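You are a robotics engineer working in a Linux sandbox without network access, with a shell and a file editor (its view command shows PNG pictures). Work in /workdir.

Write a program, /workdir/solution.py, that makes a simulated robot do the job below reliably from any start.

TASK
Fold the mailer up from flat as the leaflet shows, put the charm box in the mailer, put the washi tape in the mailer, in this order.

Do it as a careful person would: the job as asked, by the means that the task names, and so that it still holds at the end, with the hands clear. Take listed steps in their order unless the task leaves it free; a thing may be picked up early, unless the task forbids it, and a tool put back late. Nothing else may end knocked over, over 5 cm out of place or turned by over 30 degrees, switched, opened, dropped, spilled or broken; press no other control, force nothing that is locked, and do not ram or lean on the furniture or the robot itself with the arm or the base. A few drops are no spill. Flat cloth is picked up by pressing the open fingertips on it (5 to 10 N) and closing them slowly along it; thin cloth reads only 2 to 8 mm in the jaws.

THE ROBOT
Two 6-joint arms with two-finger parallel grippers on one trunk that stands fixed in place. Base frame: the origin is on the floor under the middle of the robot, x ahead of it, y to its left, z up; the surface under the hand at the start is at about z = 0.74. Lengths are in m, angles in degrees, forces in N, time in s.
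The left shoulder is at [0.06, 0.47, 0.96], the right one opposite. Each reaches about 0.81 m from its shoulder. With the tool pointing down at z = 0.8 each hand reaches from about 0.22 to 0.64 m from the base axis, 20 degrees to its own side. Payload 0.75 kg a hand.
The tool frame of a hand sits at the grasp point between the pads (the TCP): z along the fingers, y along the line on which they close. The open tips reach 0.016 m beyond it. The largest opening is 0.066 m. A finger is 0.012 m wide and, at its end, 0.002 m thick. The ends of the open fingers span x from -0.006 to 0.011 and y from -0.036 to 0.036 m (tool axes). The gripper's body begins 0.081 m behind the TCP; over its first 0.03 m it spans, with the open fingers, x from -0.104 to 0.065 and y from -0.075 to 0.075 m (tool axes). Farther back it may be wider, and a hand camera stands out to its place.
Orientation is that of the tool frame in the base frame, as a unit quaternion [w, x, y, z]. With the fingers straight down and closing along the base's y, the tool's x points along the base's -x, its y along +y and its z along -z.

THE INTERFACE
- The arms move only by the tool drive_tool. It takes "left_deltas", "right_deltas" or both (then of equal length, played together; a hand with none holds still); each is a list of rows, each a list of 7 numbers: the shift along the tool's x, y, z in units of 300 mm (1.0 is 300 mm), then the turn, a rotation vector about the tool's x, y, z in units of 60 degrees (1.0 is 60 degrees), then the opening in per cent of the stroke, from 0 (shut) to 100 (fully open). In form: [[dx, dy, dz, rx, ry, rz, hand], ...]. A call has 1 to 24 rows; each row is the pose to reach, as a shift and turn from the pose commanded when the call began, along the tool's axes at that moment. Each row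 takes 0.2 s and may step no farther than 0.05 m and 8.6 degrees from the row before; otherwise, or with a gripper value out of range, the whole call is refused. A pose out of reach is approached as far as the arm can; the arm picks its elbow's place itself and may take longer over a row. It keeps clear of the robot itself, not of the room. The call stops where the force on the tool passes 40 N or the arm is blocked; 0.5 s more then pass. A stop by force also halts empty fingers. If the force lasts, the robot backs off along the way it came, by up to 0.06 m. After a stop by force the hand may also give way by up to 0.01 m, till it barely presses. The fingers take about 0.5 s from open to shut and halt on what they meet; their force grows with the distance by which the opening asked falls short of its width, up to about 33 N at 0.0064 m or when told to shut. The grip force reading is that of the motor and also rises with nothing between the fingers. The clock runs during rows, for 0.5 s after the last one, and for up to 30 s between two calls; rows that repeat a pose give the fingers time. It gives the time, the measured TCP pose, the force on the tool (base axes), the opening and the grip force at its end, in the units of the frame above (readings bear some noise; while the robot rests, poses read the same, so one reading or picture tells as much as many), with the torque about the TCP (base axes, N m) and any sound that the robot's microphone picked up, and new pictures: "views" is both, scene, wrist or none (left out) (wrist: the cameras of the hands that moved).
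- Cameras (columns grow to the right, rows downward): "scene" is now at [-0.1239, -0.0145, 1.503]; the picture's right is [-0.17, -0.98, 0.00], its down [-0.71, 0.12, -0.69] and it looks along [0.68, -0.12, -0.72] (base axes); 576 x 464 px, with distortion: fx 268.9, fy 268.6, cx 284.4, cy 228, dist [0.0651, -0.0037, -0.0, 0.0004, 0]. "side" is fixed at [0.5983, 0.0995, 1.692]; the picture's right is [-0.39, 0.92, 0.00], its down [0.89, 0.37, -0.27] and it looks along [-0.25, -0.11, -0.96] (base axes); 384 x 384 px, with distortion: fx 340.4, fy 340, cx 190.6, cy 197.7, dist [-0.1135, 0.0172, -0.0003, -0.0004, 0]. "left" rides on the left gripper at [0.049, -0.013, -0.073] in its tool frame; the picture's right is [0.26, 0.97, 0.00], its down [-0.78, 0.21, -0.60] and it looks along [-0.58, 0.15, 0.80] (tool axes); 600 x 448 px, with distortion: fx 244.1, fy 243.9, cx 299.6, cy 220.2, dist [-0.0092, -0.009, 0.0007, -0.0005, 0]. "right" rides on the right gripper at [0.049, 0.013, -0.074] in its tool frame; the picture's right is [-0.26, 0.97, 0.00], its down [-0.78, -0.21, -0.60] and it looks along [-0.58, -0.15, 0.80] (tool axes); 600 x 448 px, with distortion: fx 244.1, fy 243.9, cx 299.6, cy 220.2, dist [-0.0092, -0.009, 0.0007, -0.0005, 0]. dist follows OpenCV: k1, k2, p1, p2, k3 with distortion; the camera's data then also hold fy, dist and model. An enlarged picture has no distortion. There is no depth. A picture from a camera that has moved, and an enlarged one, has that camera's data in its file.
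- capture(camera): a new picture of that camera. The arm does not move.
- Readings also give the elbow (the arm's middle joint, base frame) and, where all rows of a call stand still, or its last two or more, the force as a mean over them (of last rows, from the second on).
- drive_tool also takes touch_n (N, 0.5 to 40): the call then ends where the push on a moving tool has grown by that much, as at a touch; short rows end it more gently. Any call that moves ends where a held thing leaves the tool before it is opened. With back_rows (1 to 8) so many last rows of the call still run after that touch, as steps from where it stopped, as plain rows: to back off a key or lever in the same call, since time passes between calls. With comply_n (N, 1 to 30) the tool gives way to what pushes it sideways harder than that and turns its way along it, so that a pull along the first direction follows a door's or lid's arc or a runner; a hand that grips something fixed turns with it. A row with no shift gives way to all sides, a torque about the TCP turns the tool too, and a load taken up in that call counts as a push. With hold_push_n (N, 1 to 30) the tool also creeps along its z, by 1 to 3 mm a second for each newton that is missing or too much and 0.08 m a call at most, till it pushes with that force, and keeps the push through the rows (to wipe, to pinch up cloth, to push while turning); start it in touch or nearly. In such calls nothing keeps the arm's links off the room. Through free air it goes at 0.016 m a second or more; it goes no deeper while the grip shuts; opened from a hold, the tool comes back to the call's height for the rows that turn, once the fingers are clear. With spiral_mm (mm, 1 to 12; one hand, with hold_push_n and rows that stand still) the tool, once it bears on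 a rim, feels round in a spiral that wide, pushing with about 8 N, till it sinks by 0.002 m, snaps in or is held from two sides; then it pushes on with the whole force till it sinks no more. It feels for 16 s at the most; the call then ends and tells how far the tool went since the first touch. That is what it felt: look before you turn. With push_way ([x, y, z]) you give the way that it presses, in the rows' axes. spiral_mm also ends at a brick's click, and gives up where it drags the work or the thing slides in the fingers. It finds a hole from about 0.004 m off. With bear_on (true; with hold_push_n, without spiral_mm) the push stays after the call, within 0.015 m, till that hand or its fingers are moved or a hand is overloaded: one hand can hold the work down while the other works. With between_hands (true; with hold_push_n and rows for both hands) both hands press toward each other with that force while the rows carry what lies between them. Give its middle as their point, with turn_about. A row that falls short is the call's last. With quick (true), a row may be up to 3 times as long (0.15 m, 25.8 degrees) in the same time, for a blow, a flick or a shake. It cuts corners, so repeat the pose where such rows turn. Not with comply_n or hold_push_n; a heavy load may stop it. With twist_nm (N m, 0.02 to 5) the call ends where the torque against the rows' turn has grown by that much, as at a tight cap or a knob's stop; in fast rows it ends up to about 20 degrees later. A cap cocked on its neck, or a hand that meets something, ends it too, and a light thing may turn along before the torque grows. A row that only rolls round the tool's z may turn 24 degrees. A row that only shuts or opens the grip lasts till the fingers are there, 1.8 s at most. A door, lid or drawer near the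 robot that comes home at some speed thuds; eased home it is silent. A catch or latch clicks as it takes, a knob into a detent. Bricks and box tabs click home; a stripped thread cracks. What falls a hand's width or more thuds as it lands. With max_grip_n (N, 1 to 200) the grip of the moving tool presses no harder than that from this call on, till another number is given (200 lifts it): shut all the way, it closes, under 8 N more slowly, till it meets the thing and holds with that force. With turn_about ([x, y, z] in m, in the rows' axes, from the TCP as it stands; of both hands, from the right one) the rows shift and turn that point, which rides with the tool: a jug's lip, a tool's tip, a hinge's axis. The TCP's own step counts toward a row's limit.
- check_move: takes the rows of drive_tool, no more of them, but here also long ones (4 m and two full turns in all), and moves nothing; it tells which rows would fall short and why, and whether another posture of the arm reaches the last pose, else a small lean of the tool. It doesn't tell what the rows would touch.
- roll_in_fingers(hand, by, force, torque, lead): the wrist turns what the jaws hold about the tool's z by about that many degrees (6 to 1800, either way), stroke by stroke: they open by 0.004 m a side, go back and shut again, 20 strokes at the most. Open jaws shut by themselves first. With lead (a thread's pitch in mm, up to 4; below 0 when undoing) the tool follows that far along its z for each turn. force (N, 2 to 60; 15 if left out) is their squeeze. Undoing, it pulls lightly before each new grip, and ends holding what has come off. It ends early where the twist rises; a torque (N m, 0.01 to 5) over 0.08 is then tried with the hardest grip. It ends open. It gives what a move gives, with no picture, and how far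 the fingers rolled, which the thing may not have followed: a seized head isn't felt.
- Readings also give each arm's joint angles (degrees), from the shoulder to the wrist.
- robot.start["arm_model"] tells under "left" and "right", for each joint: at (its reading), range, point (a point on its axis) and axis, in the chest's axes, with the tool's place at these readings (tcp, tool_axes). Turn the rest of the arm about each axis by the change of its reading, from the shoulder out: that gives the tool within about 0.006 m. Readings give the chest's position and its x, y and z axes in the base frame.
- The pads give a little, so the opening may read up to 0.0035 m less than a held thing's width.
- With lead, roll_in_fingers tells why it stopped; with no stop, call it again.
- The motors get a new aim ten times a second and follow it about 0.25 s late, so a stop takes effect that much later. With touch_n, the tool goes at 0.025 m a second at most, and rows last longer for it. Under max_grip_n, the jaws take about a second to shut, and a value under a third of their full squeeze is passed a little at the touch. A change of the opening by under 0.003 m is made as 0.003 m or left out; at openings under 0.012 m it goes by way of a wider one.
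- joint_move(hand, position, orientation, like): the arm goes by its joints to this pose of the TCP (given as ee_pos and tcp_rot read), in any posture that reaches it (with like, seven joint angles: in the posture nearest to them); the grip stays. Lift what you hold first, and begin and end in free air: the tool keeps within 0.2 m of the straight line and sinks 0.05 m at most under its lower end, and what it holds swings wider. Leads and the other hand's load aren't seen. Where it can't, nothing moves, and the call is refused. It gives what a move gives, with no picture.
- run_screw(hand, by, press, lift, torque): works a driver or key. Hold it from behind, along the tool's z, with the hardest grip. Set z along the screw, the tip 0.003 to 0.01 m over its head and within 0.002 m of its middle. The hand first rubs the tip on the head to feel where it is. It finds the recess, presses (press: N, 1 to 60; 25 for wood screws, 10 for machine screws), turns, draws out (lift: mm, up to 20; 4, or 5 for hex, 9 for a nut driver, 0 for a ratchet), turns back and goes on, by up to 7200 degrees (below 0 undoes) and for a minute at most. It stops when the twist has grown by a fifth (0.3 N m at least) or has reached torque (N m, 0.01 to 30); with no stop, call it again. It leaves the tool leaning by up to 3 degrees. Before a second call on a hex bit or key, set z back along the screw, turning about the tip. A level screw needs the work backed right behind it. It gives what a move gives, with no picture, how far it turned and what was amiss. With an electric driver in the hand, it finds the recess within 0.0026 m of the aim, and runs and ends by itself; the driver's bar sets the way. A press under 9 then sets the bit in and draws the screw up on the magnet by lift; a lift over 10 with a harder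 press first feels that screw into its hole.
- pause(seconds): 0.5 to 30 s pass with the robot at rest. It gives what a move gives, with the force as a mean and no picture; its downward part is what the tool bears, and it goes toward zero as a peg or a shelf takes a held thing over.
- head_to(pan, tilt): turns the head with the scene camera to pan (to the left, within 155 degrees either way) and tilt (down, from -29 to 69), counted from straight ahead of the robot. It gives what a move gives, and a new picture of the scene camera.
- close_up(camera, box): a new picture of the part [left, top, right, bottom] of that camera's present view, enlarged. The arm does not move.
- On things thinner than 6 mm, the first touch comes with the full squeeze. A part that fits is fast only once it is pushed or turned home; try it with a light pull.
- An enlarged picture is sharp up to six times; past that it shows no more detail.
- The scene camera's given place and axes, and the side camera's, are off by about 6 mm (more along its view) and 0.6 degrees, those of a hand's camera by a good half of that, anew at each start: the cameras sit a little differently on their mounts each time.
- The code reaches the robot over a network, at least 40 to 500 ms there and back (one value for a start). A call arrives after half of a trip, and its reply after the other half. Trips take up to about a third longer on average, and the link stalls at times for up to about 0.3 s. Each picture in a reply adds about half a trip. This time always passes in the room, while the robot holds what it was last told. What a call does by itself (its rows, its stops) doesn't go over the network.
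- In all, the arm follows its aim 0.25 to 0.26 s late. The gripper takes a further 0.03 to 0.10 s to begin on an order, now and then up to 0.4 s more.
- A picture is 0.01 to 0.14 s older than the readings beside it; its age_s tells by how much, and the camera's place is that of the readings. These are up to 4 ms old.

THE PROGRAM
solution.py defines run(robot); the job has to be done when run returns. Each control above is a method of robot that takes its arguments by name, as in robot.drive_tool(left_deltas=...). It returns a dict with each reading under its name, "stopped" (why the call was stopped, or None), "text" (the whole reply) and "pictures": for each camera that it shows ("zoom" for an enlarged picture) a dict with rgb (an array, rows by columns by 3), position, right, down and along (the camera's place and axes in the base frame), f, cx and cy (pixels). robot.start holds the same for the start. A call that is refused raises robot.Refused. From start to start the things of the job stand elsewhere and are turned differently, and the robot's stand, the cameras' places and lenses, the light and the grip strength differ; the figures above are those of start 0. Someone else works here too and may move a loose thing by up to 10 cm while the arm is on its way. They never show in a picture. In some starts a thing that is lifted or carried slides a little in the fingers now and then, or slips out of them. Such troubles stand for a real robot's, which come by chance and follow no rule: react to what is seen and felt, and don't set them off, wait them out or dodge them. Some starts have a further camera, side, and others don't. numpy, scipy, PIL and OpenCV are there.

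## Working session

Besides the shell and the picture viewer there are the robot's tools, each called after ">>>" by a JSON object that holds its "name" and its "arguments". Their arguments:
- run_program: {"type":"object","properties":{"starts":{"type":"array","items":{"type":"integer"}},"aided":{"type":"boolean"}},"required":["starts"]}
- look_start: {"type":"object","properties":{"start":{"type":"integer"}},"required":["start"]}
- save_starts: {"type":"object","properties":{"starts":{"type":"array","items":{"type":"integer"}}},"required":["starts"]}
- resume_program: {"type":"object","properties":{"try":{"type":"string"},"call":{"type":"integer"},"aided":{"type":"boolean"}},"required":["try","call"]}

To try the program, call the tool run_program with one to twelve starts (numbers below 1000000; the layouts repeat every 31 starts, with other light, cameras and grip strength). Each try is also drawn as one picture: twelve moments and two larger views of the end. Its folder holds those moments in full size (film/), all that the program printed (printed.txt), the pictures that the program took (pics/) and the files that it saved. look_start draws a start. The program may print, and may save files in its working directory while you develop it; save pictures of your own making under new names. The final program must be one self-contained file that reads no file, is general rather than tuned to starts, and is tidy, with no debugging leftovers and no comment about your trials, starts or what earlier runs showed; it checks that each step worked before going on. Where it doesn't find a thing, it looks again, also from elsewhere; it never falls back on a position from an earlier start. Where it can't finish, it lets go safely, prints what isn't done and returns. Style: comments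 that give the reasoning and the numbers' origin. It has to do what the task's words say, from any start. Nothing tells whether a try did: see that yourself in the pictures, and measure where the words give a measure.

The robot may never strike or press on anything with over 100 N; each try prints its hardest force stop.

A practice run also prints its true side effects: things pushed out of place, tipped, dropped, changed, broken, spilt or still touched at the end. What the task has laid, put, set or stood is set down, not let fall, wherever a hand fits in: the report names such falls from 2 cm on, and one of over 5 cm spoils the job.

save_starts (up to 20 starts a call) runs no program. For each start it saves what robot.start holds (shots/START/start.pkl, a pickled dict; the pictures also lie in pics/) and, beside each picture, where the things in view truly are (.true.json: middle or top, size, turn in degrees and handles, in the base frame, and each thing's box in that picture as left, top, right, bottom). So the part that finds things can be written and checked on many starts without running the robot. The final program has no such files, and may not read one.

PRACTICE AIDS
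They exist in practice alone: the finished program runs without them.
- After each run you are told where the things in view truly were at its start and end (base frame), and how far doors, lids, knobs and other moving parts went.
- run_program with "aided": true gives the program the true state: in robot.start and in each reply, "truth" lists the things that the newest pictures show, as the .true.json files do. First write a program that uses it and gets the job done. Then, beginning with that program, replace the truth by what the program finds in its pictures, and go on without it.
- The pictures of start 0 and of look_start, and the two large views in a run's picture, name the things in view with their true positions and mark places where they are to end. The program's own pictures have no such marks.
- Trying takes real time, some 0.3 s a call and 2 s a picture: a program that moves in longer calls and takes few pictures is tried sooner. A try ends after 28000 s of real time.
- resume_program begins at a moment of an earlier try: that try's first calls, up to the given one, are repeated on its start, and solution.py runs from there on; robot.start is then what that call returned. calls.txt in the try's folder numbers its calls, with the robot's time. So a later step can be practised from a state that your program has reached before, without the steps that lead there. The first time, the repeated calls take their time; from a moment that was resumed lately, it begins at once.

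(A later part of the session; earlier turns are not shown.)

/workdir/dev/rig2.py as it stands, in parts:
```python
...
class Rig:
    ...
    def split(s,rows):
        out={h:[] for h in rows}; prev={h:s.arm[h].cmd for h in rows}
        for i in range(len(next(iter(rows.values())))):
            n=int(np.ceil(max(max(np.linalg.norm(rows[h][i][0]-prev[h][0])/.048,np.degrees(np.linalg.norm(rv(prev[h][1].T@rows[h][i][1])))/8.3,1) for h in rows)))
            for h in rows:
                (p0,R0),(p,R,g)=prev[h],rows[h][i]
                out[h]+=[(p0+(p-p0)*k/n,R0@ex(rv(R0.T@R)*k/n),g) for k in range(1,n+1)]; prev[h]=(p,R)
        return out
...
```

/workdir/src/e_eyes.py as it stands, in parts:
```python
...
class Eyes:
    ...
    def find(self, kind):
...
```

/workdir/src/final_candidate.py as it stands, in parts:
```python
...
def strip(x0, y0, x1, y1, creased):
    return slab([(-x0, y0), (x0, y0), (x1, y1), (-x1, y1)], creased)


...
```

>>> {"name": "run_program", "arguments": {"starts": [500001,600026,600067,600053,600022,600051,500190,500225], "aided": true}}

```text
start 500001: the program ran to its end; ended at 730 s after 300 calls; force stops 0; side effects: none; picture: runs/084_start500001/film.png
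truly, at the start (base frame, m): mailer middle [0.482, -0.019, 0.741], turned -91.0 degrees; charm box middle [0.616, 0.357, 0.753], turned 58.0 degrees; mailer inside top [0.486, -0.019, 0.743], turned -91.0 degrees; washi tape middle [0.471, -0.331, 0.75], turned 118.0 degrees; mailer right front ear middle [0.382, -0.151, 0.741], turned to 0.0 degrees (shut 90.0, open 0.0); mailer front wall middle [0.384, -0.016, 0.741], turned to 0.0 degrees (shut 90.0, open 0.0); mailer right outer wall middle [0.479, -0.159, 0.741], turned to 0.0 degrees (shut 90.0, open 0.0); mailer right wall top middle [0.478, -0.193, 0.741], turned to 0.0 degrees (shut 90.0, open 0.0); mailer right inner wall middle [0.477, -0.228, 0.741], turned to 0.0 degrees (shut 90.0, open 0.0); mailer right back ear middle [0.576, -0.156, 0.741], turned to 0.0 degrees (shut 90.0, open 0.0); mailer left front ear middle [0.389, 0.119, 0.741], turned to 0.0 degrees (shut 90.0, open 0.0); mailer back wall middle [0.581, -0.021, 0.741], turned to 0.0 degrees (shut 90.0, open 0.0); mailer left outer wall middle [0.486, 0.121, 0.741], turned to 0.0 degrees (shut 90.0, open 0.0); sequin pot middle [0.58, -0.33, 0.759], turned -90.0 degrees; mailer left wall top middle [0.487, 0.156, 0.741], turned to 0.0 degrees (shut 90.0, open 0.0); mailer left back ear middle [0.583, 0.114, 0.741], turned to 0.0 degrees (shut 90.0, open 0.0)
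truly, at the end (base frame, m): mailer middle [0.467, 0.013, 0.741], turned -98.0 degrees; charm box middle [0.472, 0.047, 0.756], turned 84.0 degrees; mailer inside top [0.471, 0.012, 0.743], turned -98.0 degrees; washi tape middle [0.46, -0.028, 0.753], turned 143.0 degrees; mailer left wall top middle [0.481, 0.117, 0.805], turned to 80.3 degrees (shut 90.0, open 0.0); mailer right wall top middle [0.453, -0.092, 0.805], turned to 80.4 degrees (shut 90.0, open 0.0); mailer left front ear middle [0.445, 0.122, 0.772], turned to 89.6 degrees (shut 90.0, open 0.0); mailer left outer wall middle [0.481, 0.12, 0.773], turned to 89.6 degrees (shut 90.0, open 0.0); mailer left inner wall middle [0.48, 0.113, 0.775], turned to 99.0 degrees (shut 90.0, open 0.0); mailer right outer wall middle [0.453, -0.095, 0.773], turned to 89.6 degrees (shut 90.0, open 0.0); mailer right front ear middle [0.417, -0.087, 0.772], turned to 89.6 degrees (shut 90.0, open 0.0); mailer right inner wall middle [0.454, -0.088, 0.775], turned to 98.8 degrees (shut 90.0, open 0.0); mailer right back ear middle [0.49, -0.096, 0.772], turned to 89.6 degrees (shut 90.0, open 0.0); mailer left back ear middle [0.517, 0.112, 0.772], turned to 89.6 degrees (shut 90.0, open 0.0); sequin pot middle [0.58, -0.33, 0.759], turned -90.0 degrees; mailer front wall middle [0.401, 0.021, 0.773], turned to 90.2 degrees (shut 90.0, open 0.0)
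truly, parts that move: mailer right front ear turns from 90 (shut) to 0 (open) degrees: 0 at the start, -77 to 172 on the way, 89.6 at the end; mailer front wall turns from 90 (shut) to 0 (open) degrees: 0 at the start, -0.1 to 161 on the way, 90.2 at the end; mailer right outer wall turns from 90 (shut) to 0 (open) degrees: 0 at the start, 0 to 90.4 on the way, 89.6 at the end; mailer right wall top turns from 90 (shut) to 0 (open) degrees: 0 at the start, 0 to 99.4 on the way, 80.4 at the end; mailer right inner wall turns from 90 (shut) to 0 (open) degrees: 0 at the start, 0 to 110.1 on the way, 98.8 at the end; mailer right back ear turns from 90 (shut) to 0 (open) degrees: 0 at the start, -77.1 to 172 on the way, 89.6 at the end; mailer left front ear turns from 90 (shut) to 0 (open) degrees: 0 at the start, -77 to 172 on the way, 89.6 at the end; mailer back wall turns from 90 (shut) to 0 (open) degrees: 0 at the start, 0 to 160.9 on the way, 89.2 at the end
carry: the washi tape is not under the hand
The mailer is folded, and the charm box and the washi tape are in it.

start 600026: the program ran to its end; ended at 748 s after 342 calls; force stops 0; side effects: none; picture: runs/084_start600026/film.png
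truly, at the start (base frame, m): mailer middle [0.49, -0.059, 0.741], turned -68.0 degrees; charm box middle [0.406, 0.315, 0.753], turned -57.0 degrees; mailer inside top [0.494, -0.057, 0.743], turned -68.0 degrees; washi tape middle [0.333, -0.348, 0.75], turned -24.0 degrees; mailer left inner wall middle [0.411, 0.135, 0.741], turned to 0.0 degrees (shut 90.0, open 0.0); mailer left wall top middle [0.424, 0.103, 0.741], turned to 0.0 degrees (shut 90.0, open 0.0); mailer left outer wall middle [0.437, 0.071, 0.741], turned to 0.0 degrees (shut 90.0, open 0.0); mailer left front ear middle [0.35, 0.03, 0.741], turned to 0.0 degrees (shut 90.0, open 0.0); mailer left back ear middle [0.529, 0.103, 0.741], turned to 0.0 degrees (shut 90.0, open 0.0); mailer front wall middle [0.4, -0.096, 0.741], turned to 0.0 degrees (shut 90.0, open 0.0); mailer back wall middle [0.581, -0.021, 0.741], turned to 0.0 degrees (shut 90.0, open 0.0); mailer right front ear middle [0.452, -0.22, 0.741], turned to 0.0 degrees (shut 90.0, open 0.0); mailer right outer wall middle [0.544, -0.188, 0.741], turned to 0.0 degrees (shut 90.0, open 0.0); mailer right wall top middle [0.557, -0.22, 0.741], turned to 0.0 degrees (shut 90.0, open 0.0); mailer right inner wall middle [0.57, -0.252, 0.741], turned to 0.0 degrees (shut 90.0, open 0.0); mailer right back ear middle [0.631, -0.147, 0.741], turned to 0.0 degrees (shut 90.0, open 0.0)
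truly, at the end (base frame, m): mailer middle [0.459, -0.006, 0.741], turned -97.0 degrees; charm box middle [0.462, 0.021, 0.756], turned -7.0 degrees; mailer inside top [0.463, -0.007, 0.743], turned -97.0 degrees; washi tape middle [0.454, -0.043, 0.753], turned 28.0 degrees; mailer right wall top middle [0.445, -0.111, 0.805], turned to 80.3 degrees (shut 90.0, open 0.0); mailer left wall top middle [0.472, 0.098, 0.805], turned to 80.5 degrees (shut 90.0, open 0.0); mailer right outer wall middle [0.445, -0.114, 0.773], turned to 89.6 degrees (shut 90.0, open 0.0); mailer left front ear middle [0.436, 0.103, 0.772], turned to 89.6 degrees (shut 90.0, open 0.0); mailer right front ear middle [0.409, -0.106, 0.772], turned to 89.6 degrees (shut 90.0, open 0.0); mailer right inner wall middle [0.446, -0.107, 0.775], turned to 99.0 degrees (shut 90.0, open 0.0); mailer left outer wall middle [0.472, 0.101, 0.773], turned to 89.6 degrees (shut 90.0, open 0.0); mailer left inner wall middle [0.472, 0.094, 0.775], turned to 98.7 degrees (shut 90.0, open 0.0); mailer right back ear middle [0.482, -0.115, 0.772], turned to 89.6 degrees (shut 90.0, open 0.0); mailer left back ear middle [0.509, 0.093, 0.772], turned to 89.6 degrees (shut 90.0, open 0.0); mailer front wall middle [0.393, 0.002, 0.773], turned to 90.2 degrees (shut 90.0, open 0.0); sequin pot middle [0.58, -0.43, 0.759], turned -90.0 degrees
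truly, parts that move: mailer left inner wall turns from 90 (shut) to 0 (open) degrees: 0 at the start, -0.1 to 109.9 on the way, 98.7 at the end; mailer left wall top turns from 90 (shut) to 0 (open) degrees: 0 at the start, 0 to 98.6 on the way, 80.5 at the end; mailer left outer wall turns from 90 (shut) to 0 (open) degrees: 0 at the start, -2.4 to 90.3 on the way, 89.6 at the end; mailer left front ear turns from 90 (shut) to 0 (open) degrees: 0 at the start, -76.6 to 172 on the way, 89.6 at the end; mailer left back ear turns from 90 (shut) to 0 (open) degrees: 0 at the start, -75.2 to 172 on the way, 89.6 at the end; mailer front wall turns from 90 (shut) to 0 (open) degrees: 0 at the start, 0 to 160.8 on the way, 90.2 at the end; mailer back wall turns from 90 (shut) to 0 (open) degrees: 0 at the start, -0.1 to 160.4 on the way, 89.3 at the end; mailer right front ear turns from 90 (shut) to 0 (open) degrees: 0 at the start, -76.6 to 172 on the way, 89.6 at the end
carry: the fingers have missed the charm box
The mailer is folded, and the charm box and the washi tape are in it.

start 600067: the program ran to its end; ended at 750 s after 342 calls; force stops 1, the hardest at 40 N; side effects: none; picture: runs/084_start600067/film.png
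truly, at the start (base frame, m): mailer middle [0.406, 0.003, 0.741], turned -105.0 degrees; charm box middle [0.522, 0.284, 0.753], turned 86.0 degrees; mailer inside top [0.41, 0.002, 0.743], turned -105.0 degrees; washi tape middle [0.509, -0.24, 0.75], turned 11.0 degrees; mailer right outer wall middle [0.369, -0.132, 0.741], turned to 0.0 degrees (shut 90.0, open 0.0); mailer right wall top middle [0.36, -0.165, 0.741], turned to 0.0 degrees (shut 90.0, open 0.0); mailer right front ear middle [0.277, -0.101, 0.741], turned to 0.0 degrees (shut 90.0, open 0.0); mailer right inner wall middle [0.351, -0.198, 0.741], turned to 0.0 degrees (shut 90.0, open 0.0); mailer right back ear middle [0.464, -0.152, 0.741], turned to 0.0 degrees (shut 90.0, open 0.0); mailer front wall middle [0.312, 0.029, 0.741], turned to 0.0 degrees (shut 90.0, open 0.0); mailer back wall middle [0.501, -0.023, 0.741], turned to 0.0 degrees (shut 90.0, open 0.0); sequin pot middle [0.58, -0.28, 0.759], turned -90.0 degrees; mailer left front ear middle [0.348, 0.159, 0.741], turned to 0.0 degrees (shut 90.0, open 0.0); mailer left outer wall middle [0.443, 0.138, 0.741], turned to 0.0 degrees (shut 90.0, open 0.0); mailer left back ear middle [0.535, 0.108, 0.741], turned to 0.0 degrees (shut 90.0, open 0.0); mailer left wall top middle [0.452, 0.172, 0.741], turned to 0.0 degrees (shut 90.0, open 0.0)
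truly, at the end (base frame, m): mailer middle [0.466, 0.003, 0.741], turned -98.0 degrees; charm box middle [0.473, 0.032, 0.756], turned 82.0 degrees; mailer inside top [0.469, 0.002, 0.743], turned -98.0 degrees; washi tape middle [0.46, -0.039, 0.753], turned 60.0 degrees; mailer right wall top middle [0.45, -0.101, 0.805], turned to 80.0 degrees (shut 90.0, open 0.0); mailer left wall top middle [0.481, 0.107, 0.805], turned to 80.6 degrees (shut 90.0, open 0.0); mailer right outer wall middle [0.45, -0.105, 0.773], turned to 89.6 degrees (shut 90.0, open 0.0); mailer right front ear middle [0.414, -0.096, 0.772], turned to 89.6 degrees (shut 90.0, open 0.0); mailer right inner wall middle [0.451, -0.098, 0.775], turned to 99.3 degrees (shut 90.0, open 0.0); mailer left front ear middle [0.444, 0.112, 0.772], turned to 89.6 degrees (shut 90.0, open 0.0); mailer right back ear middle [0.487, -0.107, 0.772], turned to 89.6 degrees (shut 90.0, open 0.0); mailer left outer wall middle [0.481, 0.11, 0.773], turned to 89.6 degrees (shut 90.0, open 0.0); mailer left inner wall middle [0.48, 0.103, 0.775], turned to 98.7 degrees (shut 90.0, open 0.0); sequin pot middle [0.58, -0.28, 0.759], turned -90.0 degrees; mailer left back ear middle [0.517, 0.101, 0.772], turned to 89.6 degrees (shut 90.0, open 0.0); mailer front wall middle [0.4, 0.012, 0.773], turned to 89.9 degrees (shut 90.0, open 0.0)
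truly, parts that move: mailer right outer wall turns from 90 (shut) to 0 (open) degrees: 0 at the start, -0.1 to 90.4 on the way, 89.6 at the end; mailer right wall top turns from 90 (shut) to 0 (open) degrees: 0 at the start, 0 to 99.4 on the way, 80 at the end; mailer right front ear turns from 90 (shut) to 0 (open) degrees: 0 at the start, -78.8 to 172 on the way, 89.6 at the end; mailer right inner wall turns from 90 (shut) to 0 (open) degrees: 0 at the start, -0.1 to 109.2 on the way, 99.3 at the end; mailer right back ear turns from 90 (shut) to 0 (open) degrees: 0 at the start, -77.3 to 172 on the way, 89.6 at the end; mailer front wall turns from 90 (shut) to 0 (open) degrees: 0 at the start, -0.1 to 161.6 on the way, 89.9 at the end; mailer back wall turns from 90 (shut) to 0 (open) degrees: 0 at the start, 0 to 161 on the way, 89.3 at the end; mailer left front ear turns from 90 (shut) to 0 (open) degrees: 0 at the start, -78.8 to 172 on the way, 89.6 at the end
fold_wall: stopped in row 8 (right hand): the force on the tool passed its limit at 40 N (the readings are from after the stop); the commanded pose is now the measured one
The mailer is folded, and the charm box and the washi tape are in it.

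start 600053: the program ran to its end; ended at 703 s after 283 calls; force stops 1, the hardest at 40 N; side effects: none; picture: runs/084_start600053/film.png
truly, at the start (base frame, m): mailer middle [0.413, -0.034, 0.741], turned 123.0 degrees; charm box middle [0.519, 0.447, 0.753], turned 13.0 degrees; mailer inside top [0.409, -0.037, 0.743], turned 123.0 degrees; washi tape middle [0.303, -0.252, 0.75], turned -127.0 degrees; mailer right inner wall middle [0.3, 0.142, 0.741], turned to 0.0 degrees (shut 90.0, open 0.0); mailer right wall top middle [0.318, 0.113, 0.741], turned to 0.0 degrees (shut 90.0, open 0.0); mailer right outer wall middle [0.337, 0.083, 0.741], turned to 0.0 degrees (shut 90.0, open 0.0); mailer right front ear middle [0.421, 0.131, 0.741], turned to 0.0 degrees (shut 90.0, open 0.0); mailer back wall middle [0.33, -0.087, 0.741], turned to 0.0 degrees (shut 90.0, open 0.0); mailer right back ear middle [0.259, 0.027, 0.741], turned to 0.0 degrees (shut 90.0, open 0.0); mailer left back ear middle [0.404, -0.2, 0.741], turned to 0.0 degrees (shut 90.0, open 0.0); mailer left outer wall middle [0.488, -0.152, 0.741], turned to 0.0 degrees (shut 90.0, open 0.0); mailer front wall middle [0.495, 0.019, 0.741], turned to 0.0 degrees (shut 90.0, open 0.0); mailer left wall top middle [0.507, -0.181, 0.741], turned to 0.0 degrees (shut 90.0, open 0.0); mailer left inner wall middle [0.526, -0.21, 0.741], turned to 0.0 degrees (shut 90.0, open 0.0); mailer left front ear middle [0.567, -0.096, 0.741], turned to 0.0 degrees (shut 90.0, open 0.0)
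truly, at the end (base frame, m): mailer middle [0.459, 0.007, 0.741], turned 84.0 degrees; charm box middle [0.456, 0.036, 0.756], turned 83.0 degrees; mailer inside top [0.455, 0.008, 0.743], turned 84.0 degrees; washi tape middle [0.456, -0.035, 0.753], turned -73.0 degrees; mailer left wall top middle [0.448, -0.097, 0.805], turned to 80.1 degrees (shut 90.0, open 0.0); mailer right wall top middle [0.47, 0.112, 0.805], turned to 80.1 degrees (shut 90.0, open 0.0); mailer left outer wall middle [0.448, -0.101, 0.773], turned to 89.6 degrees (shut 90.0, open 0.0); mailer right back ear middle [0.433, 0.116, 0.772], turned to 89.6 degrees (shut 90.0, open 0.0); mailer left back ear middle [0.412, -0.093, 0.772], turned to 89.6 degrees (shut 90.0, open 0.0); mailer left inner wall middle [0.448, -0.093, 0.775], turned to 99.2 degrees (shut 90.0, open 0.0); sequin pot middle [0.53, -0.28, 0.759], turned -90.0 degrees; mailer right outer wall middle [0.47, 0.115, 0.773], turned to 89.6 degrees (shut 90.0, open 0.0); mailer right inner wall middle [0.469, 0.108, 0.775], turned to 99.1 degrees (shut 90.0, open 0.0); mailer left front ear middle [0.485, -0.101, 0.772], turned to 89.6 degrees (shut 90.0, open 0.0); mailer right front ear middle [0.506, 0.108, 0.772], turned to 89.6 degrees (shut 90.0, open 0.0); mailer back wall middle [0.393, 0.014, 0.773], turned to 90.2 degrees (shut 90.0, open 0.0)
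truly, parts that move: mailer right inner wall turns from 90 (shut) to 0 (open) degrees: 0 at the start, -0.1 to 110.3 on the way, 99.1 at the end; mailer right wall top turns from 90 (shut) to 0 (open) degrees: 0 at the start, 0 to 99.3 on the way, 80.1 at the end; mailer right outer wall turns from 90 (shut) to 0 (open) degrees: 0 at the start, -2.8 to 90.4 on the way, 89.6 at the end; mailer right front ear turns from 90 (shut) to 0 (open) degrees: 0 at the start, -78.5 to 172 on the way, 89.6 at the end; mailer back wall turns from 90 (shut) to 0 (open) degrees: 0 at the start, -0.1 to 160.6 on the way, 90.2 at the end; mailer right back ear turns from 90 (shut) to 0 (open) degrees: 0 at the start, -75.8 to 172 on the way, 89.6 at the end; mailer left back ear turns from 90 (shut) to 0 (open) degrees: 0 at the start, -75.8 to 172 on the way, 89.6 at the end; mailer left outer wall turns from 90 (shut) to 0 (open) degrees: 0 at the start, 0 to 90 on the way, 89.6 at the end
fold_wall: stopped in row 3 (right hand): the force on the tool passed its limit at 40 N (the readings are from after the stop); the commanded pose is now the measured one
The mailer is folded, and the charm box and the washi tape are in it.

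start 600022: the program ran to its end; ended at 681 s after 292 calls; force stops 0; side effects: none; picture: runs/084_start600022/film.png
truly, at the start (base frame, m): mailer middle [0.413, -0.034, 0.741], turned 123.0 degrees; charm box middle [0.519, 0.447, 0.753], turned 13.0 degrees; mailer inside top [0.409, -0.037, 0.743], turned 123.0 degrees; washi tape middle [0.303, -0.252, 0.75], turned -127.0 degrees; mailer right inner wall middle [0.3, 0.142, 0.741], turned to 0.0 degrees (shut 90.0, open 0.0); mailer right front ear middle [0.421, 0.131, 0.741], turned to 0.0 degrees (shut 90.0, open 0.0); mailer right wall top middle [0.318, 0.113, 0.741], turned to 0.0 degrees (shut 90.0, open 0.0); mailer right outer wall middle [0.337, 0.083, 0.741], turned to 0.0 degrees (shut 90.0, open 0.0); mailer right back ear middle [0.259, 0.027, 0.741], turned to 0.0 degrees (shut 90.0, open 0.0); mailer back wall middle [0.33, -0.087, 0.741], turned to 0.0 degrees (shut 90.0, open 0.0); mailer front wall middle [0.495, 0.019, 0.741], turned to 0.0 degrees (shut 90.0, open 0.0); mailer left back ear middle [0.404, -0.2, 0.741], turned to 0.0 degrees (shut 90.0, open 0.0); mailer left outer wall middle [0.488, -0.152, 0.741], turned to 0.0 degrees (shut 90.0, open 0.0); mailer left wall top middle [0.507, -0.181, 0.741], turned to 0.0 degrees (shut 90.0, open 0.0); mailer left inner wall middle [0.526, -0.21, 0.741], turned to 0.0 degrees (shut 90.0, open 0.0); sequin pot middle [0.53, -0.28, 0.759], turned -90.0 degrees
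truly, at the end (base frame, m): mailer middle [0.459, 0.001, 0.741], turned 84.0 degrees; charm box middle [0.461, 0.03, 0.756], turned 84.0 degrees; mailer inside top [0.455, 0.002, 0.743], turned 84.0 degrees; washi tape middle [0.454, -0.044, 0.753], turned -163.0 degrees; mailer left wall top middle [0.447, -0.103, 0.805], turned to 80.3 degrees (shut 90.0, open 0.0); mailer right wall top middle [0.471, 0.106, 0.805], turned to 80.3 degrees (shut 90.0, open 0.0); mailer left outer wall middle [0.447, -0.107, 0.773], turned to 89.6 degrees (shut 90.0, open 0.0); mailer left back ear middle [0.411, -0.099, 0.771], turned to 89.6 degrees (shut 90.0, open 0.0); mailer left inner wall middle [0.448, -0.1, 0.775], turned to 98.9 degrees (shut 90.0, open 0.0); mailer right back ear middle [0.435, 0.11, 0.771], turned to 89.6 degrees (shut 90.0, open 0.0); sequin pot middle [0.53, -0.28, 0.759], turned -90.0 degrees; mailer left front ear middle [0.484, -0.107, 0.772], turned to 89.6 degrees (shut 90.0, open 0.0); mailer right outer wall middle [0.471, 0.109, 0.773], turned to 89.6 degrees (shut 90.0, open 0.0); mailer right inner wall middle [0.47, 0.102, 0.775], turned to 98.9 degrees (shut 90.0, open 0.0); mailer right front ear middle [0.507, 0.101, 0.772], turned to 89.6 degrees (shut 90.0, open 0.0); mailer back wall middle [0.393, 0.008, 0.773], turned to 90.6 degrees (shut 90.0, open 0.0)
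truly, parts that move: mailer right inner wall turns from 90 (shut) to 0 (open) degrees: 0 at the start, -0.1 to 109.9 on the way, 98.9 at the end; mailer right front ear turns from 90 (shut) to 0 (open) degrees: 0 at the start, -77.7 to 172 on the way, 89.6 at the end; mailer right wall top turns from 90 (shut) to 0 (open) degrees: 0 at the start, 0 to 99.2 on the way, 80.3 at the end; mailer right outer wall turns from 90 (shut) to 0 (open) degrees: 0 at the start, -3 to 90.2 on the way, 89.6 at the end; mailer right back ear turns from 90 (shut) to 0 (open) degrees: 0 at the start, -75.9 to 172 on the way, 89.6 at the end; mailer back wall turns from 90 (shut) to 0 (open) degrees: 0 at the start, -0.1 to 160.7 on the way, 90.6 at the end; mailer front wall turns from 90 (shut) to 0 (open) degrees: 0 at the start, 0 to 161.2 on the way, 89.3 at the end; mailer left back ear turns from 90 (shut) to 0 (open) degrees: 0 at the start, -75.9 to 172 on the way, 89.6 at the end
carry: the charm box is not under the hand
The mailer is folded, and the charm box and the washi tape are in it.

start 600051: the program ran to its end; ended at 821 s after 328 calls; force stops 0; side effects: none; picture: runs/084_start600051/film.png
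truly, at the start (base frame, m): mailer middle [0.397, -0.009, 0.741], turned -119.0 degrees; charm box middle [0.522, 0.401, 0.753], turned -15.0 degrees; mailer inside top [0.401, -0.011, 0.743], turned -119.0 degrees; washi tape middle [0.49, -0.261, 0.75], turned -30.0 degrees; mailer left front ear middle [0.377, 0.156, 0.741], turned to 0.0 degrees (shut 90.0, open 0.0); mailer left inner wall middle [0.497, 0.175, 0.741], turned to 0.0 degrees (shut 90.0, open 0.0); mailer left wall top middle [0.481, 0.144, 0.741], turned to 0.0 degrees (shut 90.0, open 0.0); mailer left outer wall middle [0.464, 0.114, 0.741], turned to 0.0 degrees (shut 90.0, open 0.0); mailer right outer wall middle [0.33, -0.132, 0.741], turned to 0.0 degrees (shut 90.0, open 0.0); mailer right wall top middle [0.313, -0.163, 0.741], turned to 0.0 degrees (shut 90.0, open 0.0); mailer right inner wall middle [0.297, -0.193, 0.741], turned to 0.0 degrees (shut 90.0, open 0.0); mailer right back ear middle [0.417, -0.174, 0.741], turned to 0.0 degrees (shut 90.0, open 0.0); mailer right front ear middle [0.248, -0.081, 0.741], turned to 0.0 degrees (shut 90.0, open 0.0); mailer front wall middle [0.311, 0.038, 0.741], turned to 0.0 degrees (shut 90.0, open 0.0); mailer left back ear middle [0.547, 0.063, 0.741], turned to 0.0 degrees (shut 90.0, open 0.0); mailer back wall middle [0.483, -0.056, 0.741], turned to 0.0 degrees (shut 90.0, open 0.0)
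truly, at the end (base frame, m): mailer middle [0.459, 0.005, 0.741], turned -95.0 degrees; charm box middle [0.464, 0.036, 0.756], turned -5.0 degrees; mailer inside top [0.463, 0.005, 0.743], turned -95.0 degrees; washi tape middle [0.456, -0.032, 0.753], turned 45.0 degrees; mailer right wall top middle [0.45, -0.099, 0.805], turned to 80.5 degrees (shut 90.0, open 0.0); mailer left wall top middle [0.468, 0.11, 0.805], turned to 80.2 degrees (shut 90.0, open 0.0); sequin pot middle [0.48, -0.33, 0.759], turned -90.0 degrees; mailer right outer wall middle [0.449, -0.103, 0.773], turned to 89.6 degrees (shut 90.0, open 0.0); mailer left front ear middle [0.432, 0.113, 0.772], turned to 89.6 degrees (shut 90.0, open 0.0); mailer right inner wall middle [0.45, -0.096, 0.775], turned to 98.8 degrees (shut 90.0, open 0.0); mailer left outer wall middle [0.469, 0.113, 0.773], turned to 89.6 degrees (shut 90.0, open 0.0); mailer right back ear middle [0.486, -0.103, 0.772], turned to 89.6 degrees (shut 90.0, open 0.0); mailer left inner wall middle [0.468, 0.106, 0.775], turned to 99.0 degrees (shut 90.0, open 0.0); mailer left back ear middle [0.505, 0.107, 0.772], turned to 89.6 degrees (shut 90.0, open 0.0); mailer front wall middle [0.393, 0.011, 0.773], turned to 90.3 degrees (shut 90.0, open 0.0); mailer back wall middle [0.526, -0.001, 0.773], turned to 89.3 degrees (shut 90.0, open 0.0)
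truly, parts that move: mailer left front ear turns from 90 (shut) to 0 (open) degrees: 0 at the start, -77.7 to 172 on the way, 89.6 at the end; mailer left inner wall turns from 90 (shut) to 0 (open) degrees: 0 at the start, -0.1 to 109.5 on the way, 99 at the end; mailer left wall top turns from 90 (shut) to 0 (open) degrees: 0 at the start, 0 to 99.2 on the way, 80.2 at the end; mailer left outer wall turns from 90 (shut) to 0 (open) degrees: 0 at the start, -1.8 to 90.4 on the way, 89.6 at the end; mailer right outer wall turns from 90 (shut) to 0 (open) degrees: 0 at the start, -0.1 to 90.4 on the way, 89.6 at the end; mailer right wall top turns from 90 (shut) to 0 (open) degrees: 0 at the start, 0 to 99.3 on the way, 80.5 at the end; mailer right inner wall turns from 90 (shut) to 0 (open) degrees: 0 at the start, -0.1 to 109.9 on the way, 98.8 at the end; mailer right back ear turns from 90 (shut) to 0 (open) degrees: 0 at the start, -76.8 to 172 on the way, 89.6 at the end
The mailer is folded, and the charm box and the washi tape are in it.

start 500190: the program ran to its end; ended at 772 s after 306 calls; force stops 0; side effects: none; picture: runs/084_start500190/film.png
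truly, at the start (base frame, m): mailer middle [0.423, 0.023, 0.741], turned -113.0 degrees; charm box middle [0.454, 0.321, 0.753], turned -153.0 degrees; mailer inside top [0.427, 0.022, 0.743], turned -113.0 degrees; washi tape middle [0.354, -0.337, 0.75], turned -90.0 degrees; mailer left front ear middle [0.388, 0.186, 0.741], turned to 0.0 degrees (shut 90.0, open 0.0); mailer left outer wall middle [0.479, 0.152, 0.741], turned to 0.0 degrees (shut 90.0, open 0.0); mailer right inner wall middle [0.34, -0.169, 0.741], turned to 0.0 degrees (shut 90.0, open 0.0); mailer front wall middle [0.333, 0.062, 0.741], turned to 0.0 degrees (shut 90.0, open 0.0); mailer right wall top middle [0.354, -0.137, 0.741], turned to 0.0 degrees (shut 90.0, open 0.0); mailer left wall top middle [0.492, 0.184, 0.741], turned to 0.0 degrees (shut 90.0, open 0.0); mailer right outer wall middle [0.368, -0.105, 0.741], turned to 0.0 degrees (shut 90.0, open 0.0); mailer right back ear middle [0.459, -0.139, 0.741], turned to 0.0 degrees (shut 90.0, open 0.0); mailer left inner wall middle [0.506, 0.216, 0.741], turned to 0.0 degrees (shut 90.0, open 0.0); mailer right front ear middle [0.281, -0.062, 0.741], turned to 0.0 degrees (shut 90.0, open 0.0); mailer left back ear middle [0.565, 0.109, 0.741], turned to 0.0 degrees (shut 90.0, open 0.0); mailer back wall middle [0.513, -0.015, 0.741], turned to 0.0 degrees (shut 90.0, open 0.0)
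truly, at the end (base frame, m): mailer middle [0.46, 0.013, 0.741], turned -96.0 degrees; charm box middle [0.461, 0.042, 0.756], turned -96.0 degrees; mailer inside top [0.464, 0.013, 0.743], turned -96.0 degrees; washi tape middle [0.453, -0.029, 0.753], turned -134.0 degrees; mailer left wall top middle [0.471, 0.118, 0.805], turned to 80.2 degrees (shut 90.0, open 0.0); mailer right wall top middle [0.449, -0.091, 0.805], turned to 80.1 degrees (shut 90.0, open 0.0); mailer left front ear middle [0.434, 0.122, 0.772], turned to 89.6 degrees (shut 90.0, open 0.0); mailer left outer wall middle [0.471, 0.121, 0.773], turned to 89.6 degrees (shut 90.0, open 0.0); mailer right outer wall middle [0.448, -0.094, 0.773], turned to 89.6 degrees (shut 90.0, open 0.0); mailer left inner wall middle [0.47, 0.114, 0.775], turned to 99.0 degrees (shut 90.0, open 0.0); mailer right front ear middle [0.413, -0.087, 0.772], turned to 89.6 degrees (shut 90.0, open 0.0); mailer right inner wall middle [0.449, -0.087, 0.775], turned to 99.2 degrees (shut 90.0, open 0.0); mailer right back ear middle [0.486, -0.095, 0.772], turned to 89.6 degrees (shut 90.0, open 0.0); mailer left back ear middle [0.507, 0.114, 0.772], turned to 89.6 degrees (shut 90.0, open 0.0); sequin pot middle [0.58, -0.33, 0.759], turned -90.0 degrees; mailer front wall middle [0.394, 0.02, 0.773], turned to 90.2 degrees (shut 90.0, open 0.0)
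truly, parts that move: mailer left front ear turns from 90 (shut) to 0 (open) degrees: 0 at the start, -78.1 to 172 on the way, 89.6 at the end; mailer left outer wall turns from 90 (shut) to 0 (open) degrees: 0 at the start, -4.1 to 90.3 on the way, 89.6 at the end; mailer right inner wall turns from 90 (shut) to 0 (open) degrees: 0 at the start, -0.1 to 110.3 on the way, 99.2 at the end; mailer front wall turns from 90 (shut) to 0 (open) degrees: 0 at the start, -0.1 to 161.3 on the way, 90.2 at the end; mailer right wall top turns from 90 (shut) to 0 (open) degrees: 0 at the start, 0 to 99.4 on the way, 80.1 at the end; mailer left wall top turns from 90 (shut) to 0 (open) degrees: 0 at the start, 0 to 99.2 on the way, 80.2 at the end; mailer right outer wall turns from 90 (shut) to 0 (open) degrees: 0 at the start, -0.1 to 90.4 on the way, 89.6 at the end; mailer right back ear turns from 90 (shut) to 0 (open) degrees: 0 at the start, -78.7 to 172 on the way, 89.6 at the end
The mailer is folded, and the charm box and the washi tape are in it.

start 500225: the program ran to its end; ended at 773 s after 343 calls; force stops 0; side effects: none; picture: runs/084_start500225/film.png
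truly, at the start (base frame, m): mailer middle [0.437, 0.065, 0.741], turned 100.0 degrees; charm box middle [0.306, 0.335, 0.753], turned -137.0 degrees; mailer inside top [0.433, 0.064, 0.743], turned 100.0 degrees; washi tape middle [0.31, -0.368, 0.75], turned 48.0 degrees; mailer left back ear middle [0.365, -0.085, 0.741], turned to 0.0 degrees (shut 90.0, open 0.0); mailer right back ear middle [0.318, 0.181, 0.741], turned to 0.0 degrees (shut 90.0, open 0.0); mailer left wall top middle [0.468, -0.107, 0.741], turned to 0.0 degrees (shut 90.0, open 0.0); mailer left outer wall middle [0.461, -0.073, 0.741], turned to 0.0 degrees (shut 90.0, open 0.0); mailer left inner wall middle [0.474, -0.141, 0.741], turned to 0.0 degrees (shut 90.0, open 0.0); mailer back wall middle [0.34, 0.048, 0.741], turned to 0.0 degrees (shut 90.0, open 0.0); mailer right outer wall middle [0.412, 0.203, 0.741], turned to 0.0 degrees (shut 90.0, open 0.0); mailer right wall top middle [0.406, 0.237, 0.741], turned to 0.0 degrees (shut 90.0, open 0.0); mailer right inner wall middle [0.4, 0.271, 0.741], turned to 0.0 degrees (shut 90.0, open 0.0); mailer right front ear middle [0.508, 0.215, 0.741], turned to 0.0 degrees (shut 90.0, open 0.0); sequin pot middle [0.53, -0.28, 0.759], turned -90.0 degrees; mailer left front ear middle [0.556, -0.051, 0.741], turned to 0.0 degrees (shut 90.0, open 0.0)
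truly, at the end (base frame, m): mailer middle [0.462, 0.007, 0.741], turned 84.0 degrees; charm box middle [0.465, 0.037, 0.756], turned 174.0 degrees; mailer inside top [0.458, 0.008, 0.743], turned 84.0 degrees; washi tape middle [0.455, -0.03, 0.753], turned 69.0 degrees; mailer left wall top middle [0.451, -0.097, 0.805], turned to 80.2 degrees (shut 90.0, open 0.0); mailer right wall top middle [0.472, 0.112, 0.805], turned to 80.1 degrees (shut 90.0, open 0.0); mailer left outer wall middle [0.451, -0.101, 0.773], turned to 89.6 degrees (shut 90.0, open 0.0); mailer right back ear middle [0.435, 0.116, 0.772], turned to 89.6 degrees (shut 90.0, open 0.0); mailer left back ear middle [0.415, -0.094, 0.772], turned to 89.6 degrees (shut 90.0, open 0.0); sequin pot middle [0.53, -0.28, 0.759], turned -90.0 degrees; mailer left inner wall middle [0.452, -0.094, 0.775], turned to 99.0 degrees (shut 90.0, open 0.0); mailer right outer wall middle [0.472, 0.115, 0.773], turned to 89.6 degrees (shut 90.0, open 0.0); mailer right inner wall middle [0.471, 0.108, 0.775], turned to 99.2 degrees (shut 90.0, open 0.0); mailer left front ear middle [0.488, -0.101, 0.772], turned to 89.6 degrees (shut 90.0, open 0.0); mailer right front ear middle [0.508, 0.109, 0.772], turned to 89.6 degrees (shut 90.0, open 0.0); mailer back wall middle [0.395, 0.014, 0.773], turned to 90.2 degrees (shut 90.0, open 0.0)
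truly, parts that move: mailer left back ear turns from 90 (shut) to 0 (open) degrees: 0 at the start, -77 to 172 on the way, 89.6 at the end; mailer right back ear turns from 90 (shut) to 0 (open) degrees: 0 at the start, -77 to 172 on the way, 89.6 at the end; mailer left wall top turns from 90 (shut) to 0 (open) degrees: 0 at the start, 0 to 98.8 on the way, 80.2 at the end; mailer left outer wall turns from 90 (shut) to 0 (open) degrees: 0 at the start, -0.1 to 90.3 on the way, 89.6 at the end; mailer left inner wall turns from 90 (shut) to 0 (open) degrees: 0 at the start, -0.1 to 109 on the way, 99 at the end; mailer back wall turns from 90 (shut) to 0 (open) degrees: 0 at the start, -0.1 to 160.9 on the way, 90.2 at the end; mailer right outer wall turns from 90 (shut) to 0 (open) degrees: 0 at the start, -2.6 to 90.4 on the way, 89.6 at the end; mailer right wall top turns from 90 (shut) to 0 (open) degrees: 0 at the start, 0 to 98.9 on the way, 80.1 at the end
The mailer is folded, and the charm box and the washi tape are in it.
```

```bash
cd /workdir/runs; for s in 500001 600026 600022; do echo == $s; grep -E "^ find|^carry|!!" 084_start$s/log.txt | sed -E 's/Thing\(kind=Kind.*after/.. after/; s/ yaw.*//; s/edge=False//' | grep -B4 -A3 '!!' | cut -c1-120; done; for d in 084_*; do echo $d None: $(grep -c "^ find.*None" $d/log.txt) $(grep -h " CAL" $d/log.txt | cut -d')' -f2 | cut -c1-27) $(grep -oE "^(drag|lift_ear|crank_wall|flatten_ear|fold_wall|tuck_ear|lift_side_wall|roll_side_wall|lock_side_wall)" $d/log.txt | sort | uniq -c | awk '{printf "%s:%s ",$2,$1}'); done
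```

```text
== 500001
 find #273 washi tape (470.0 -333.1 -91.0)  true (471 -331 750)
 find #274 washi tape (468.5 -334.4 -64.2)  true (471 -331 750)
carry [.. after #276 t=683.0
 find #278 washi tape (473.3 -374.8 -96.7)  true (478 -385 750)
 !! carry: Moved the washi tape is not under the hand
 find #282 washi tape (478.2 -414.3 -92.9)  true (481 -412 750)
 find #283 washi tape (477.6 -414.3 -80.5)  true (481 -412 750)
carry [.. after #285 t=696.5
== 600026
 find #26 charm box (401.4 322.9 -56.2)  true (406 315 753)
carry [.. after #27 t=47.8
 find #29 charm box (399.9 320.9 -56.2)  true (406 315 753)
 find #30 charm box None true (341 338 753)
 !! carry: Moved the fingers have missed the charm box
 find #36 charm box (328.7 347.2 -43.1)  true (333 340 753)
 find #37 charm box (328.4 346.8 -42.1)  true (333 340 753)
carry [.. after #38 t=68.2
== 600022
 find #245 charm box (520.0 443.5 -77.9)  true (519 447 753)
 find #246 charm box (520.0 442.4 -77.9)  true (519 447 753)
carry [.. after #248 t=604.2
 find #250 charm box (544.9 403.3 -77.9)  true (547 406 753)
 !! carry: Moved the charm box is not under the hand
 find #254 charm box (554.6 393.9 -76.0)  true (554 397 753)
 find #255 charm box (554.2 392.7 -75.0)  true (554 397 753)
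carry [.. after #257 t=618.9
084_start500001 None: 0 shares min 0.77 p10 0.95 t crank_wall:2 drag:3 flatten_ear:3 fold_wall:2 lift_ear:2 lift_side_wall:2 roll_side_wall:2 tuck_ear:4
084_start500190 None: 0 shares min 0.99 p10 1.00 t crank_wall:2 drag:4 flatten_ear:2 fold_wall:2 lift_ear:2 lift_side_wall:2 roll_side_wall:2 tuck_ear:4
084_start500225 None: 0 shares min 0.99 p10 1.00 t crank_wall:2 drag:3 flatten_ear:2 fold_wall:2 lift_ear:2 lift_side_wall:2 roll_side_wall:4 tuck_ear:4
084_start600022 None: 0 shares min 0.99 p10 0.99 t crank_wall:2 drag:3 flatten_ear:2 fold_wall:2 lift_ear:2 lift_side_wall:2 roll_side_wall:2 tuck_ear:4
084_start600026 None: 1 shares min 0.99 p10 1.00 t crank_wall:2 drag:4 flatten_ear:4 fold_wall:2 lift_ear:3 lift_side_wall:2 roll_side_wall:2 tuck_ear:4
084_start600051 None: 0 shares min 0.27 p10 0.65 t shares min 0.99 p10 1.00 t crank_wall:2 drag:4 flatten_ear:2 fold_wall:2 lift_ear:2 lift_side_wall:2 roll_side_wall:2 tuck_ear:4
084_start600053 None: 0 shares min 0.99 p10 1.00 t crank_wall:2 drag:3 flatten_ear:2 fold_wall:2 lift_ear:2 lift_side_wall:2 roll_side_wall:2 tuck_ear:4
084_start600067 None: 0 shares min 0.73 p10 0.97 t crank_wall:2 drag:4 flatten_ear:2 fold_wall:3 lift_ear:2 lift_side_wall:2 roll_side_wall:2 tuck_ear:4
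```

```bash
cd /workdir/runs; awk '/^roll_side_wall/{p=1} /^pack/{p=0} p' 084_start500225/log.txt | grep -v "^ conf" | sed -E 's/ rim / r/; s/t=[0-9]+ //; s/ cpu [0-9.]+//' | cut -c1-170 | head -48; python3 - <<'E'
import glob,re
n=none=0
for f in sorted(glob.glob('/workdir/runs/0[678]*/log.txt')):
    L=[l for l in open(f) if re.match(r' find|carry| !!|pack|make_room|withdraw',l)]
    for i,l in enumerate(L[:-2]):
        if l.startswith('carry') and L[i+1].startswith(' find') and L[i+2].startswith(' find') and 'None' not in L[i+1]:
            n+=1
            if 'None' in L[i+2]: none+=1; print(f.split('/')[-2],L[i+1][-48:].strip(),'|',L[i+2][10:60].strip())
print(n,none)
E
```

```text
roll_side_wall [1, 0] after #222 t=507.2
  #223 17r L(-2 252 109) e(-2 0 -1) g0.0/15.6 F6 R(2 -47 111) e(2 -2 1) g0.0/16.2 F7  87 90 | 94 92 93 92 | 21 0 2 2 r1/1 @456,3,-6 
  #225 11r L(-2 252 11) e(-2 0 -1) g0.0/15.5 F6 R(0 -46 4) e(0 -1 1) g0.0/16.6 F21  87 90 | 94 92 93 92 | 21 0 2 2 r1/1 @456,3,-6 
  #226 24r L(0 91 65) e(0 -2 49) g64.8/0.6 F7  87 90 | 94 92 93 92 | 89 0 77 2 r65/1 @456,3,-6 
  #227 8r L(1 93 19) e(1 -1 4) g30.0/1.8 F10  87 90 | 92 92 93 92 | 90 0 155 2 r99/1 @456,3,-6 
  #228 6r L(1 97 20) e(1 -8 6) g21.5/18.2 F12  87 90 | 90 92 90 92 | 89 0 164 2 r91/1 @456,3,-6 
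  #229 1r L(1 97 20) e(1 -8 6) g21.5/17.8 F12  87 90 | 90 92 90 92 | 89 0 164 2 r90/1 @456,3,-6 
  #230 4r L(1 96 20) e(1 -9 6) g25.5/0.5 F3  87 90 | 90 92 90 92 | 89 0 162 2 r89/1 @456,3,-6 
  #231 6r L(1 97 20) e(1 -8 6) g20.7/21.1 F3  87 90 | 90 92 90 92 | 89 0 165 2 r88/1 @456,3,-6 
  #232 1r L(1 97 20) e(1 -8 6) g20.7/20.9 F2  87 90 | 90 92 90 92 | 89 0 165 2 r88/1 @456,3,-6 
  #233 4r L(1 96 20) e(1 -9 6) g25.2/0.6 F2  87 90 | 90 92 90 92 | 89 0 161 2 r87/1 @456,3,-6 
  #234 6r L(1 98 21) e(1 -6 7) g18.5/20.5 F5  87 90 | 90 92 90 92 | 89 0 168 2 r82/1 @456,3,-6 
  #235 1r L(1 99 21) e(1 -6 7) g17.8/20.4 F5  87 90 | 90 92 90 92 | 89 0 168 2 r80/1 @456,3,-6 
  #236 3r L(1 99 21) e(1 -6 7) g21.8/0.8 F4  87 90 | 90 92 90 92 | 89 0 166 2 r80/1 @456,3,-6 
  #237 5r L(1 99 21) e(1 -6 7) g16.6/21.4 F3  87 90 | 90 92 90 92 | 90 0 170 2 r76/1 @456,3,-6 
  #238 1r L(0 99 21) e(0 -6 7) g16.3/21.4 F5  87 90 | 90 92 90 92 | 90 0 170 2 r76/1 @456,3,-6 
  #239 3r L(1 99 21) e(1 -6 7) g18.9/1.7 F0  87 90 | 90 92 90 92 | 89 0 168 2 r80/1 @456,3,-6 
  #240 8r L(1 106 119) e(1 1 -1) g65.9/0.1 F3  87 90 | 88 92 89 92 | 51 0 107 2 r54/1 @456,3,-6 
  #241 8r R(-1 -44 117) e(-1 1 -3) g0.0/16.6 F3  87 90 | 88 92 89 92 | 51 0 107 2 r54/1 @456,2,-6 
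  #242 18r L(-2 200 140) e(-2 -0 0) g65.9/0.1 F7 R(1 -200 141) e(1 0 1) g65.9/0.1 F7  nan 90 | 88 92 89 92 | 51 0 107 2 r54/1 @456,2,-6 
 LOOK #243 (459.2 -1.8 -7.0) wrong 0.001 err(3.2 -4.2 -0.6)
     est    88   89 |  94   93   96   92 |  52    0  108    1
     true  nan   90 |  88   92   89   92 |  51    0  107    2
roll_side_wall [1, 1] after #243 t=553.8
  #244 17r L(1 252 113) e(1 -0 3) g0.0/16.5 F3 R(1 -47 110) e(1 -2 0) g0.0/14.9 F8  87 90 | 88 92 89 92 | 51 0 107 2 r54/1 @456,2,-6 
  #246 11r L(-1 254 11) e(-1 2 -1) g0.0/17.0 F4 R(-1 -44 4) e(-1 1 1) g0.0/14.3 F18  87 90 | 88 92 89 92 | 51 0 107 2 r54/1 @456,2,-6 
  #247 24r L(0 88 50) e(0 -6 35) g58.5/0.8 F9  87 90 | 89 92 89 91 | 79 0 112 2 r57/1 @456,2,-6 
  #248 6r L(-2 92 16) e(-2 -1 0) g31.8/0.3 F8  87 90 | 89 92 90 91 | 88 0 157 2 r79/1 @456,2,-6 
  #249 6r L(-1 103 14) e(-1 -2 0) g8.9/11.2 F9  87 90 | 90 92 90 91 | 90 0 180 2 r70/1 @456,2,-6 
  #250 5r L(-1 103 14) e(-1 -2 0) g8.5/12.5 F12  87 90 | 90 92 90 91 | 90 0 180 2 r71/1 @456,2,-6 
  #251 4r L(-1 103 14) e(-1 -2 0) g8.5/12.7 F11  87 90 | 90 92 90 91 | 90 0 180 2 r72/1 @456,2,-6 
  #252 4r L(-1 103 14) e(-1 -2 -0) g8.9/12.5 F18  87 90 | 90 92 90 91 | 90 0 180 2 r80/1 @456,2,-6 
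  #253 4r L(-2 103 12) e(-2 -1 -2) g8.9/13.4 F19  87 90 | 90 92 90 91 | 90 0 180 2 r80/1 @456,2,-6  heard: click, click
  #254 7r L(-3 103 11) e(-3 -2 -3) g8.9/12.4 F1  88 90 | 90 92 90 91 | 90 0 180 2 r80/1 @455,3,-6 
  #255 9r L(-0 105 119) e(-0 0 -1) g65.9/0.1 F3  88 90 | 90 92 90 91 | 90 0 179 2 r80/1 @455,3,-6 
  #256 8r R(0 -44 117) e(0 1 -3) g0.0/15.2 F3  88 90 | 90 92 90 91 | 90 0 179 2 r80/1 @455,3,-6 
  #257 18r L(-2 198 140) e(-2 -2 -0) g65.9/0.1 F7 R(-2 -198 139) e(-2 2 -1) g65.9/0.0 F6  nan 90 | 90 92 90 91 | 90 0 179 2 r80/1 @455,3,-6 
 LOOK #258 (458.6 -1.8 -7.0) wrong 0.000 err(3.6 -4.6 -1.1)
     est    89   89 |  94   93   96   93 |  90    0  184    1
     true  nan   90 |  90   92   90   91 |  90    0  179    2
lift_side_wall [-1, 0] after #258 t=594.7
  #259 16r L(-67 21 109) e(-0 1 -1) g38.9/0.1 F7 R(-1 -258 108) e(-1 -2 -2) g0.0/17.1 F1  88 90 | 90 nan 90 91 | 90 0 179 2 r80/1 @455,3,-6 
  #261 6r L(-67 19 39) e(-0 -1 1) g38.9/0.1 F3 R(4 -257 10) e(4 -1 2) g0.0/16.6 F5  88 90 | 90 nan 90 91 | 90 0 179 2 r80/1 @455,3,-6 
  #262 6r L(-67 19 38) e(-0 -1 1) g1.9/20.9 F5 R(5 -257 9) e(5 -1 1) g0.0/16.3 F4  88 90 | 90 nan 90 91 | 90 0 179 2 r80/1 @457,2,-6 
  #263 8r L(-64 29 51) e(3 4 -3) g1.9/20.9 F7 R(6 -227 9) e(6 -5 1) g0.0/17.1 F7  88 90 | 90 nan 90 91 | 90 1 179 2 r80/1 @460,9,-6 
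  #264 10r L(-64 27 38) e(3 7 0) g1.9/20.9 F15 R(4 -163 93) e(4 2 5) g0.0/16.9 F4  88 90 | 90 92 90 91 | 90 52 179 17 r80/9 @461,10,-6 
  #265 15r L(-68 20 111) e(-1 0 1) g40.3/0.1 F4 R(2 -256 111) e(2 0 1) g0.0/16.8 F3  88 90 | 90 nan 90 91 | 90 21 179 2 r80/1 @462,6,-6 
  #266 17r L(0 200 137) e(0 0 -3) g65.9/0.0 F8 R(2 -201 139) e(2 -1 -1) g65.9/0.2 F3  nan 90 | 90 92 90 91 | 90 21 179 2 r80/1 @462,6,-6 
074_start1556 ) edge=False true (317 338 753) yaw 29.0 tilt 0 | charm box None true (317 338 753) yaw 29.0 tilt 0
084_start600026 edge=False true (406 315 753) yaw -57.0 tilt 0 | charm box None true (341 338 753) yaw -44.0 tilt 0
111 2
```

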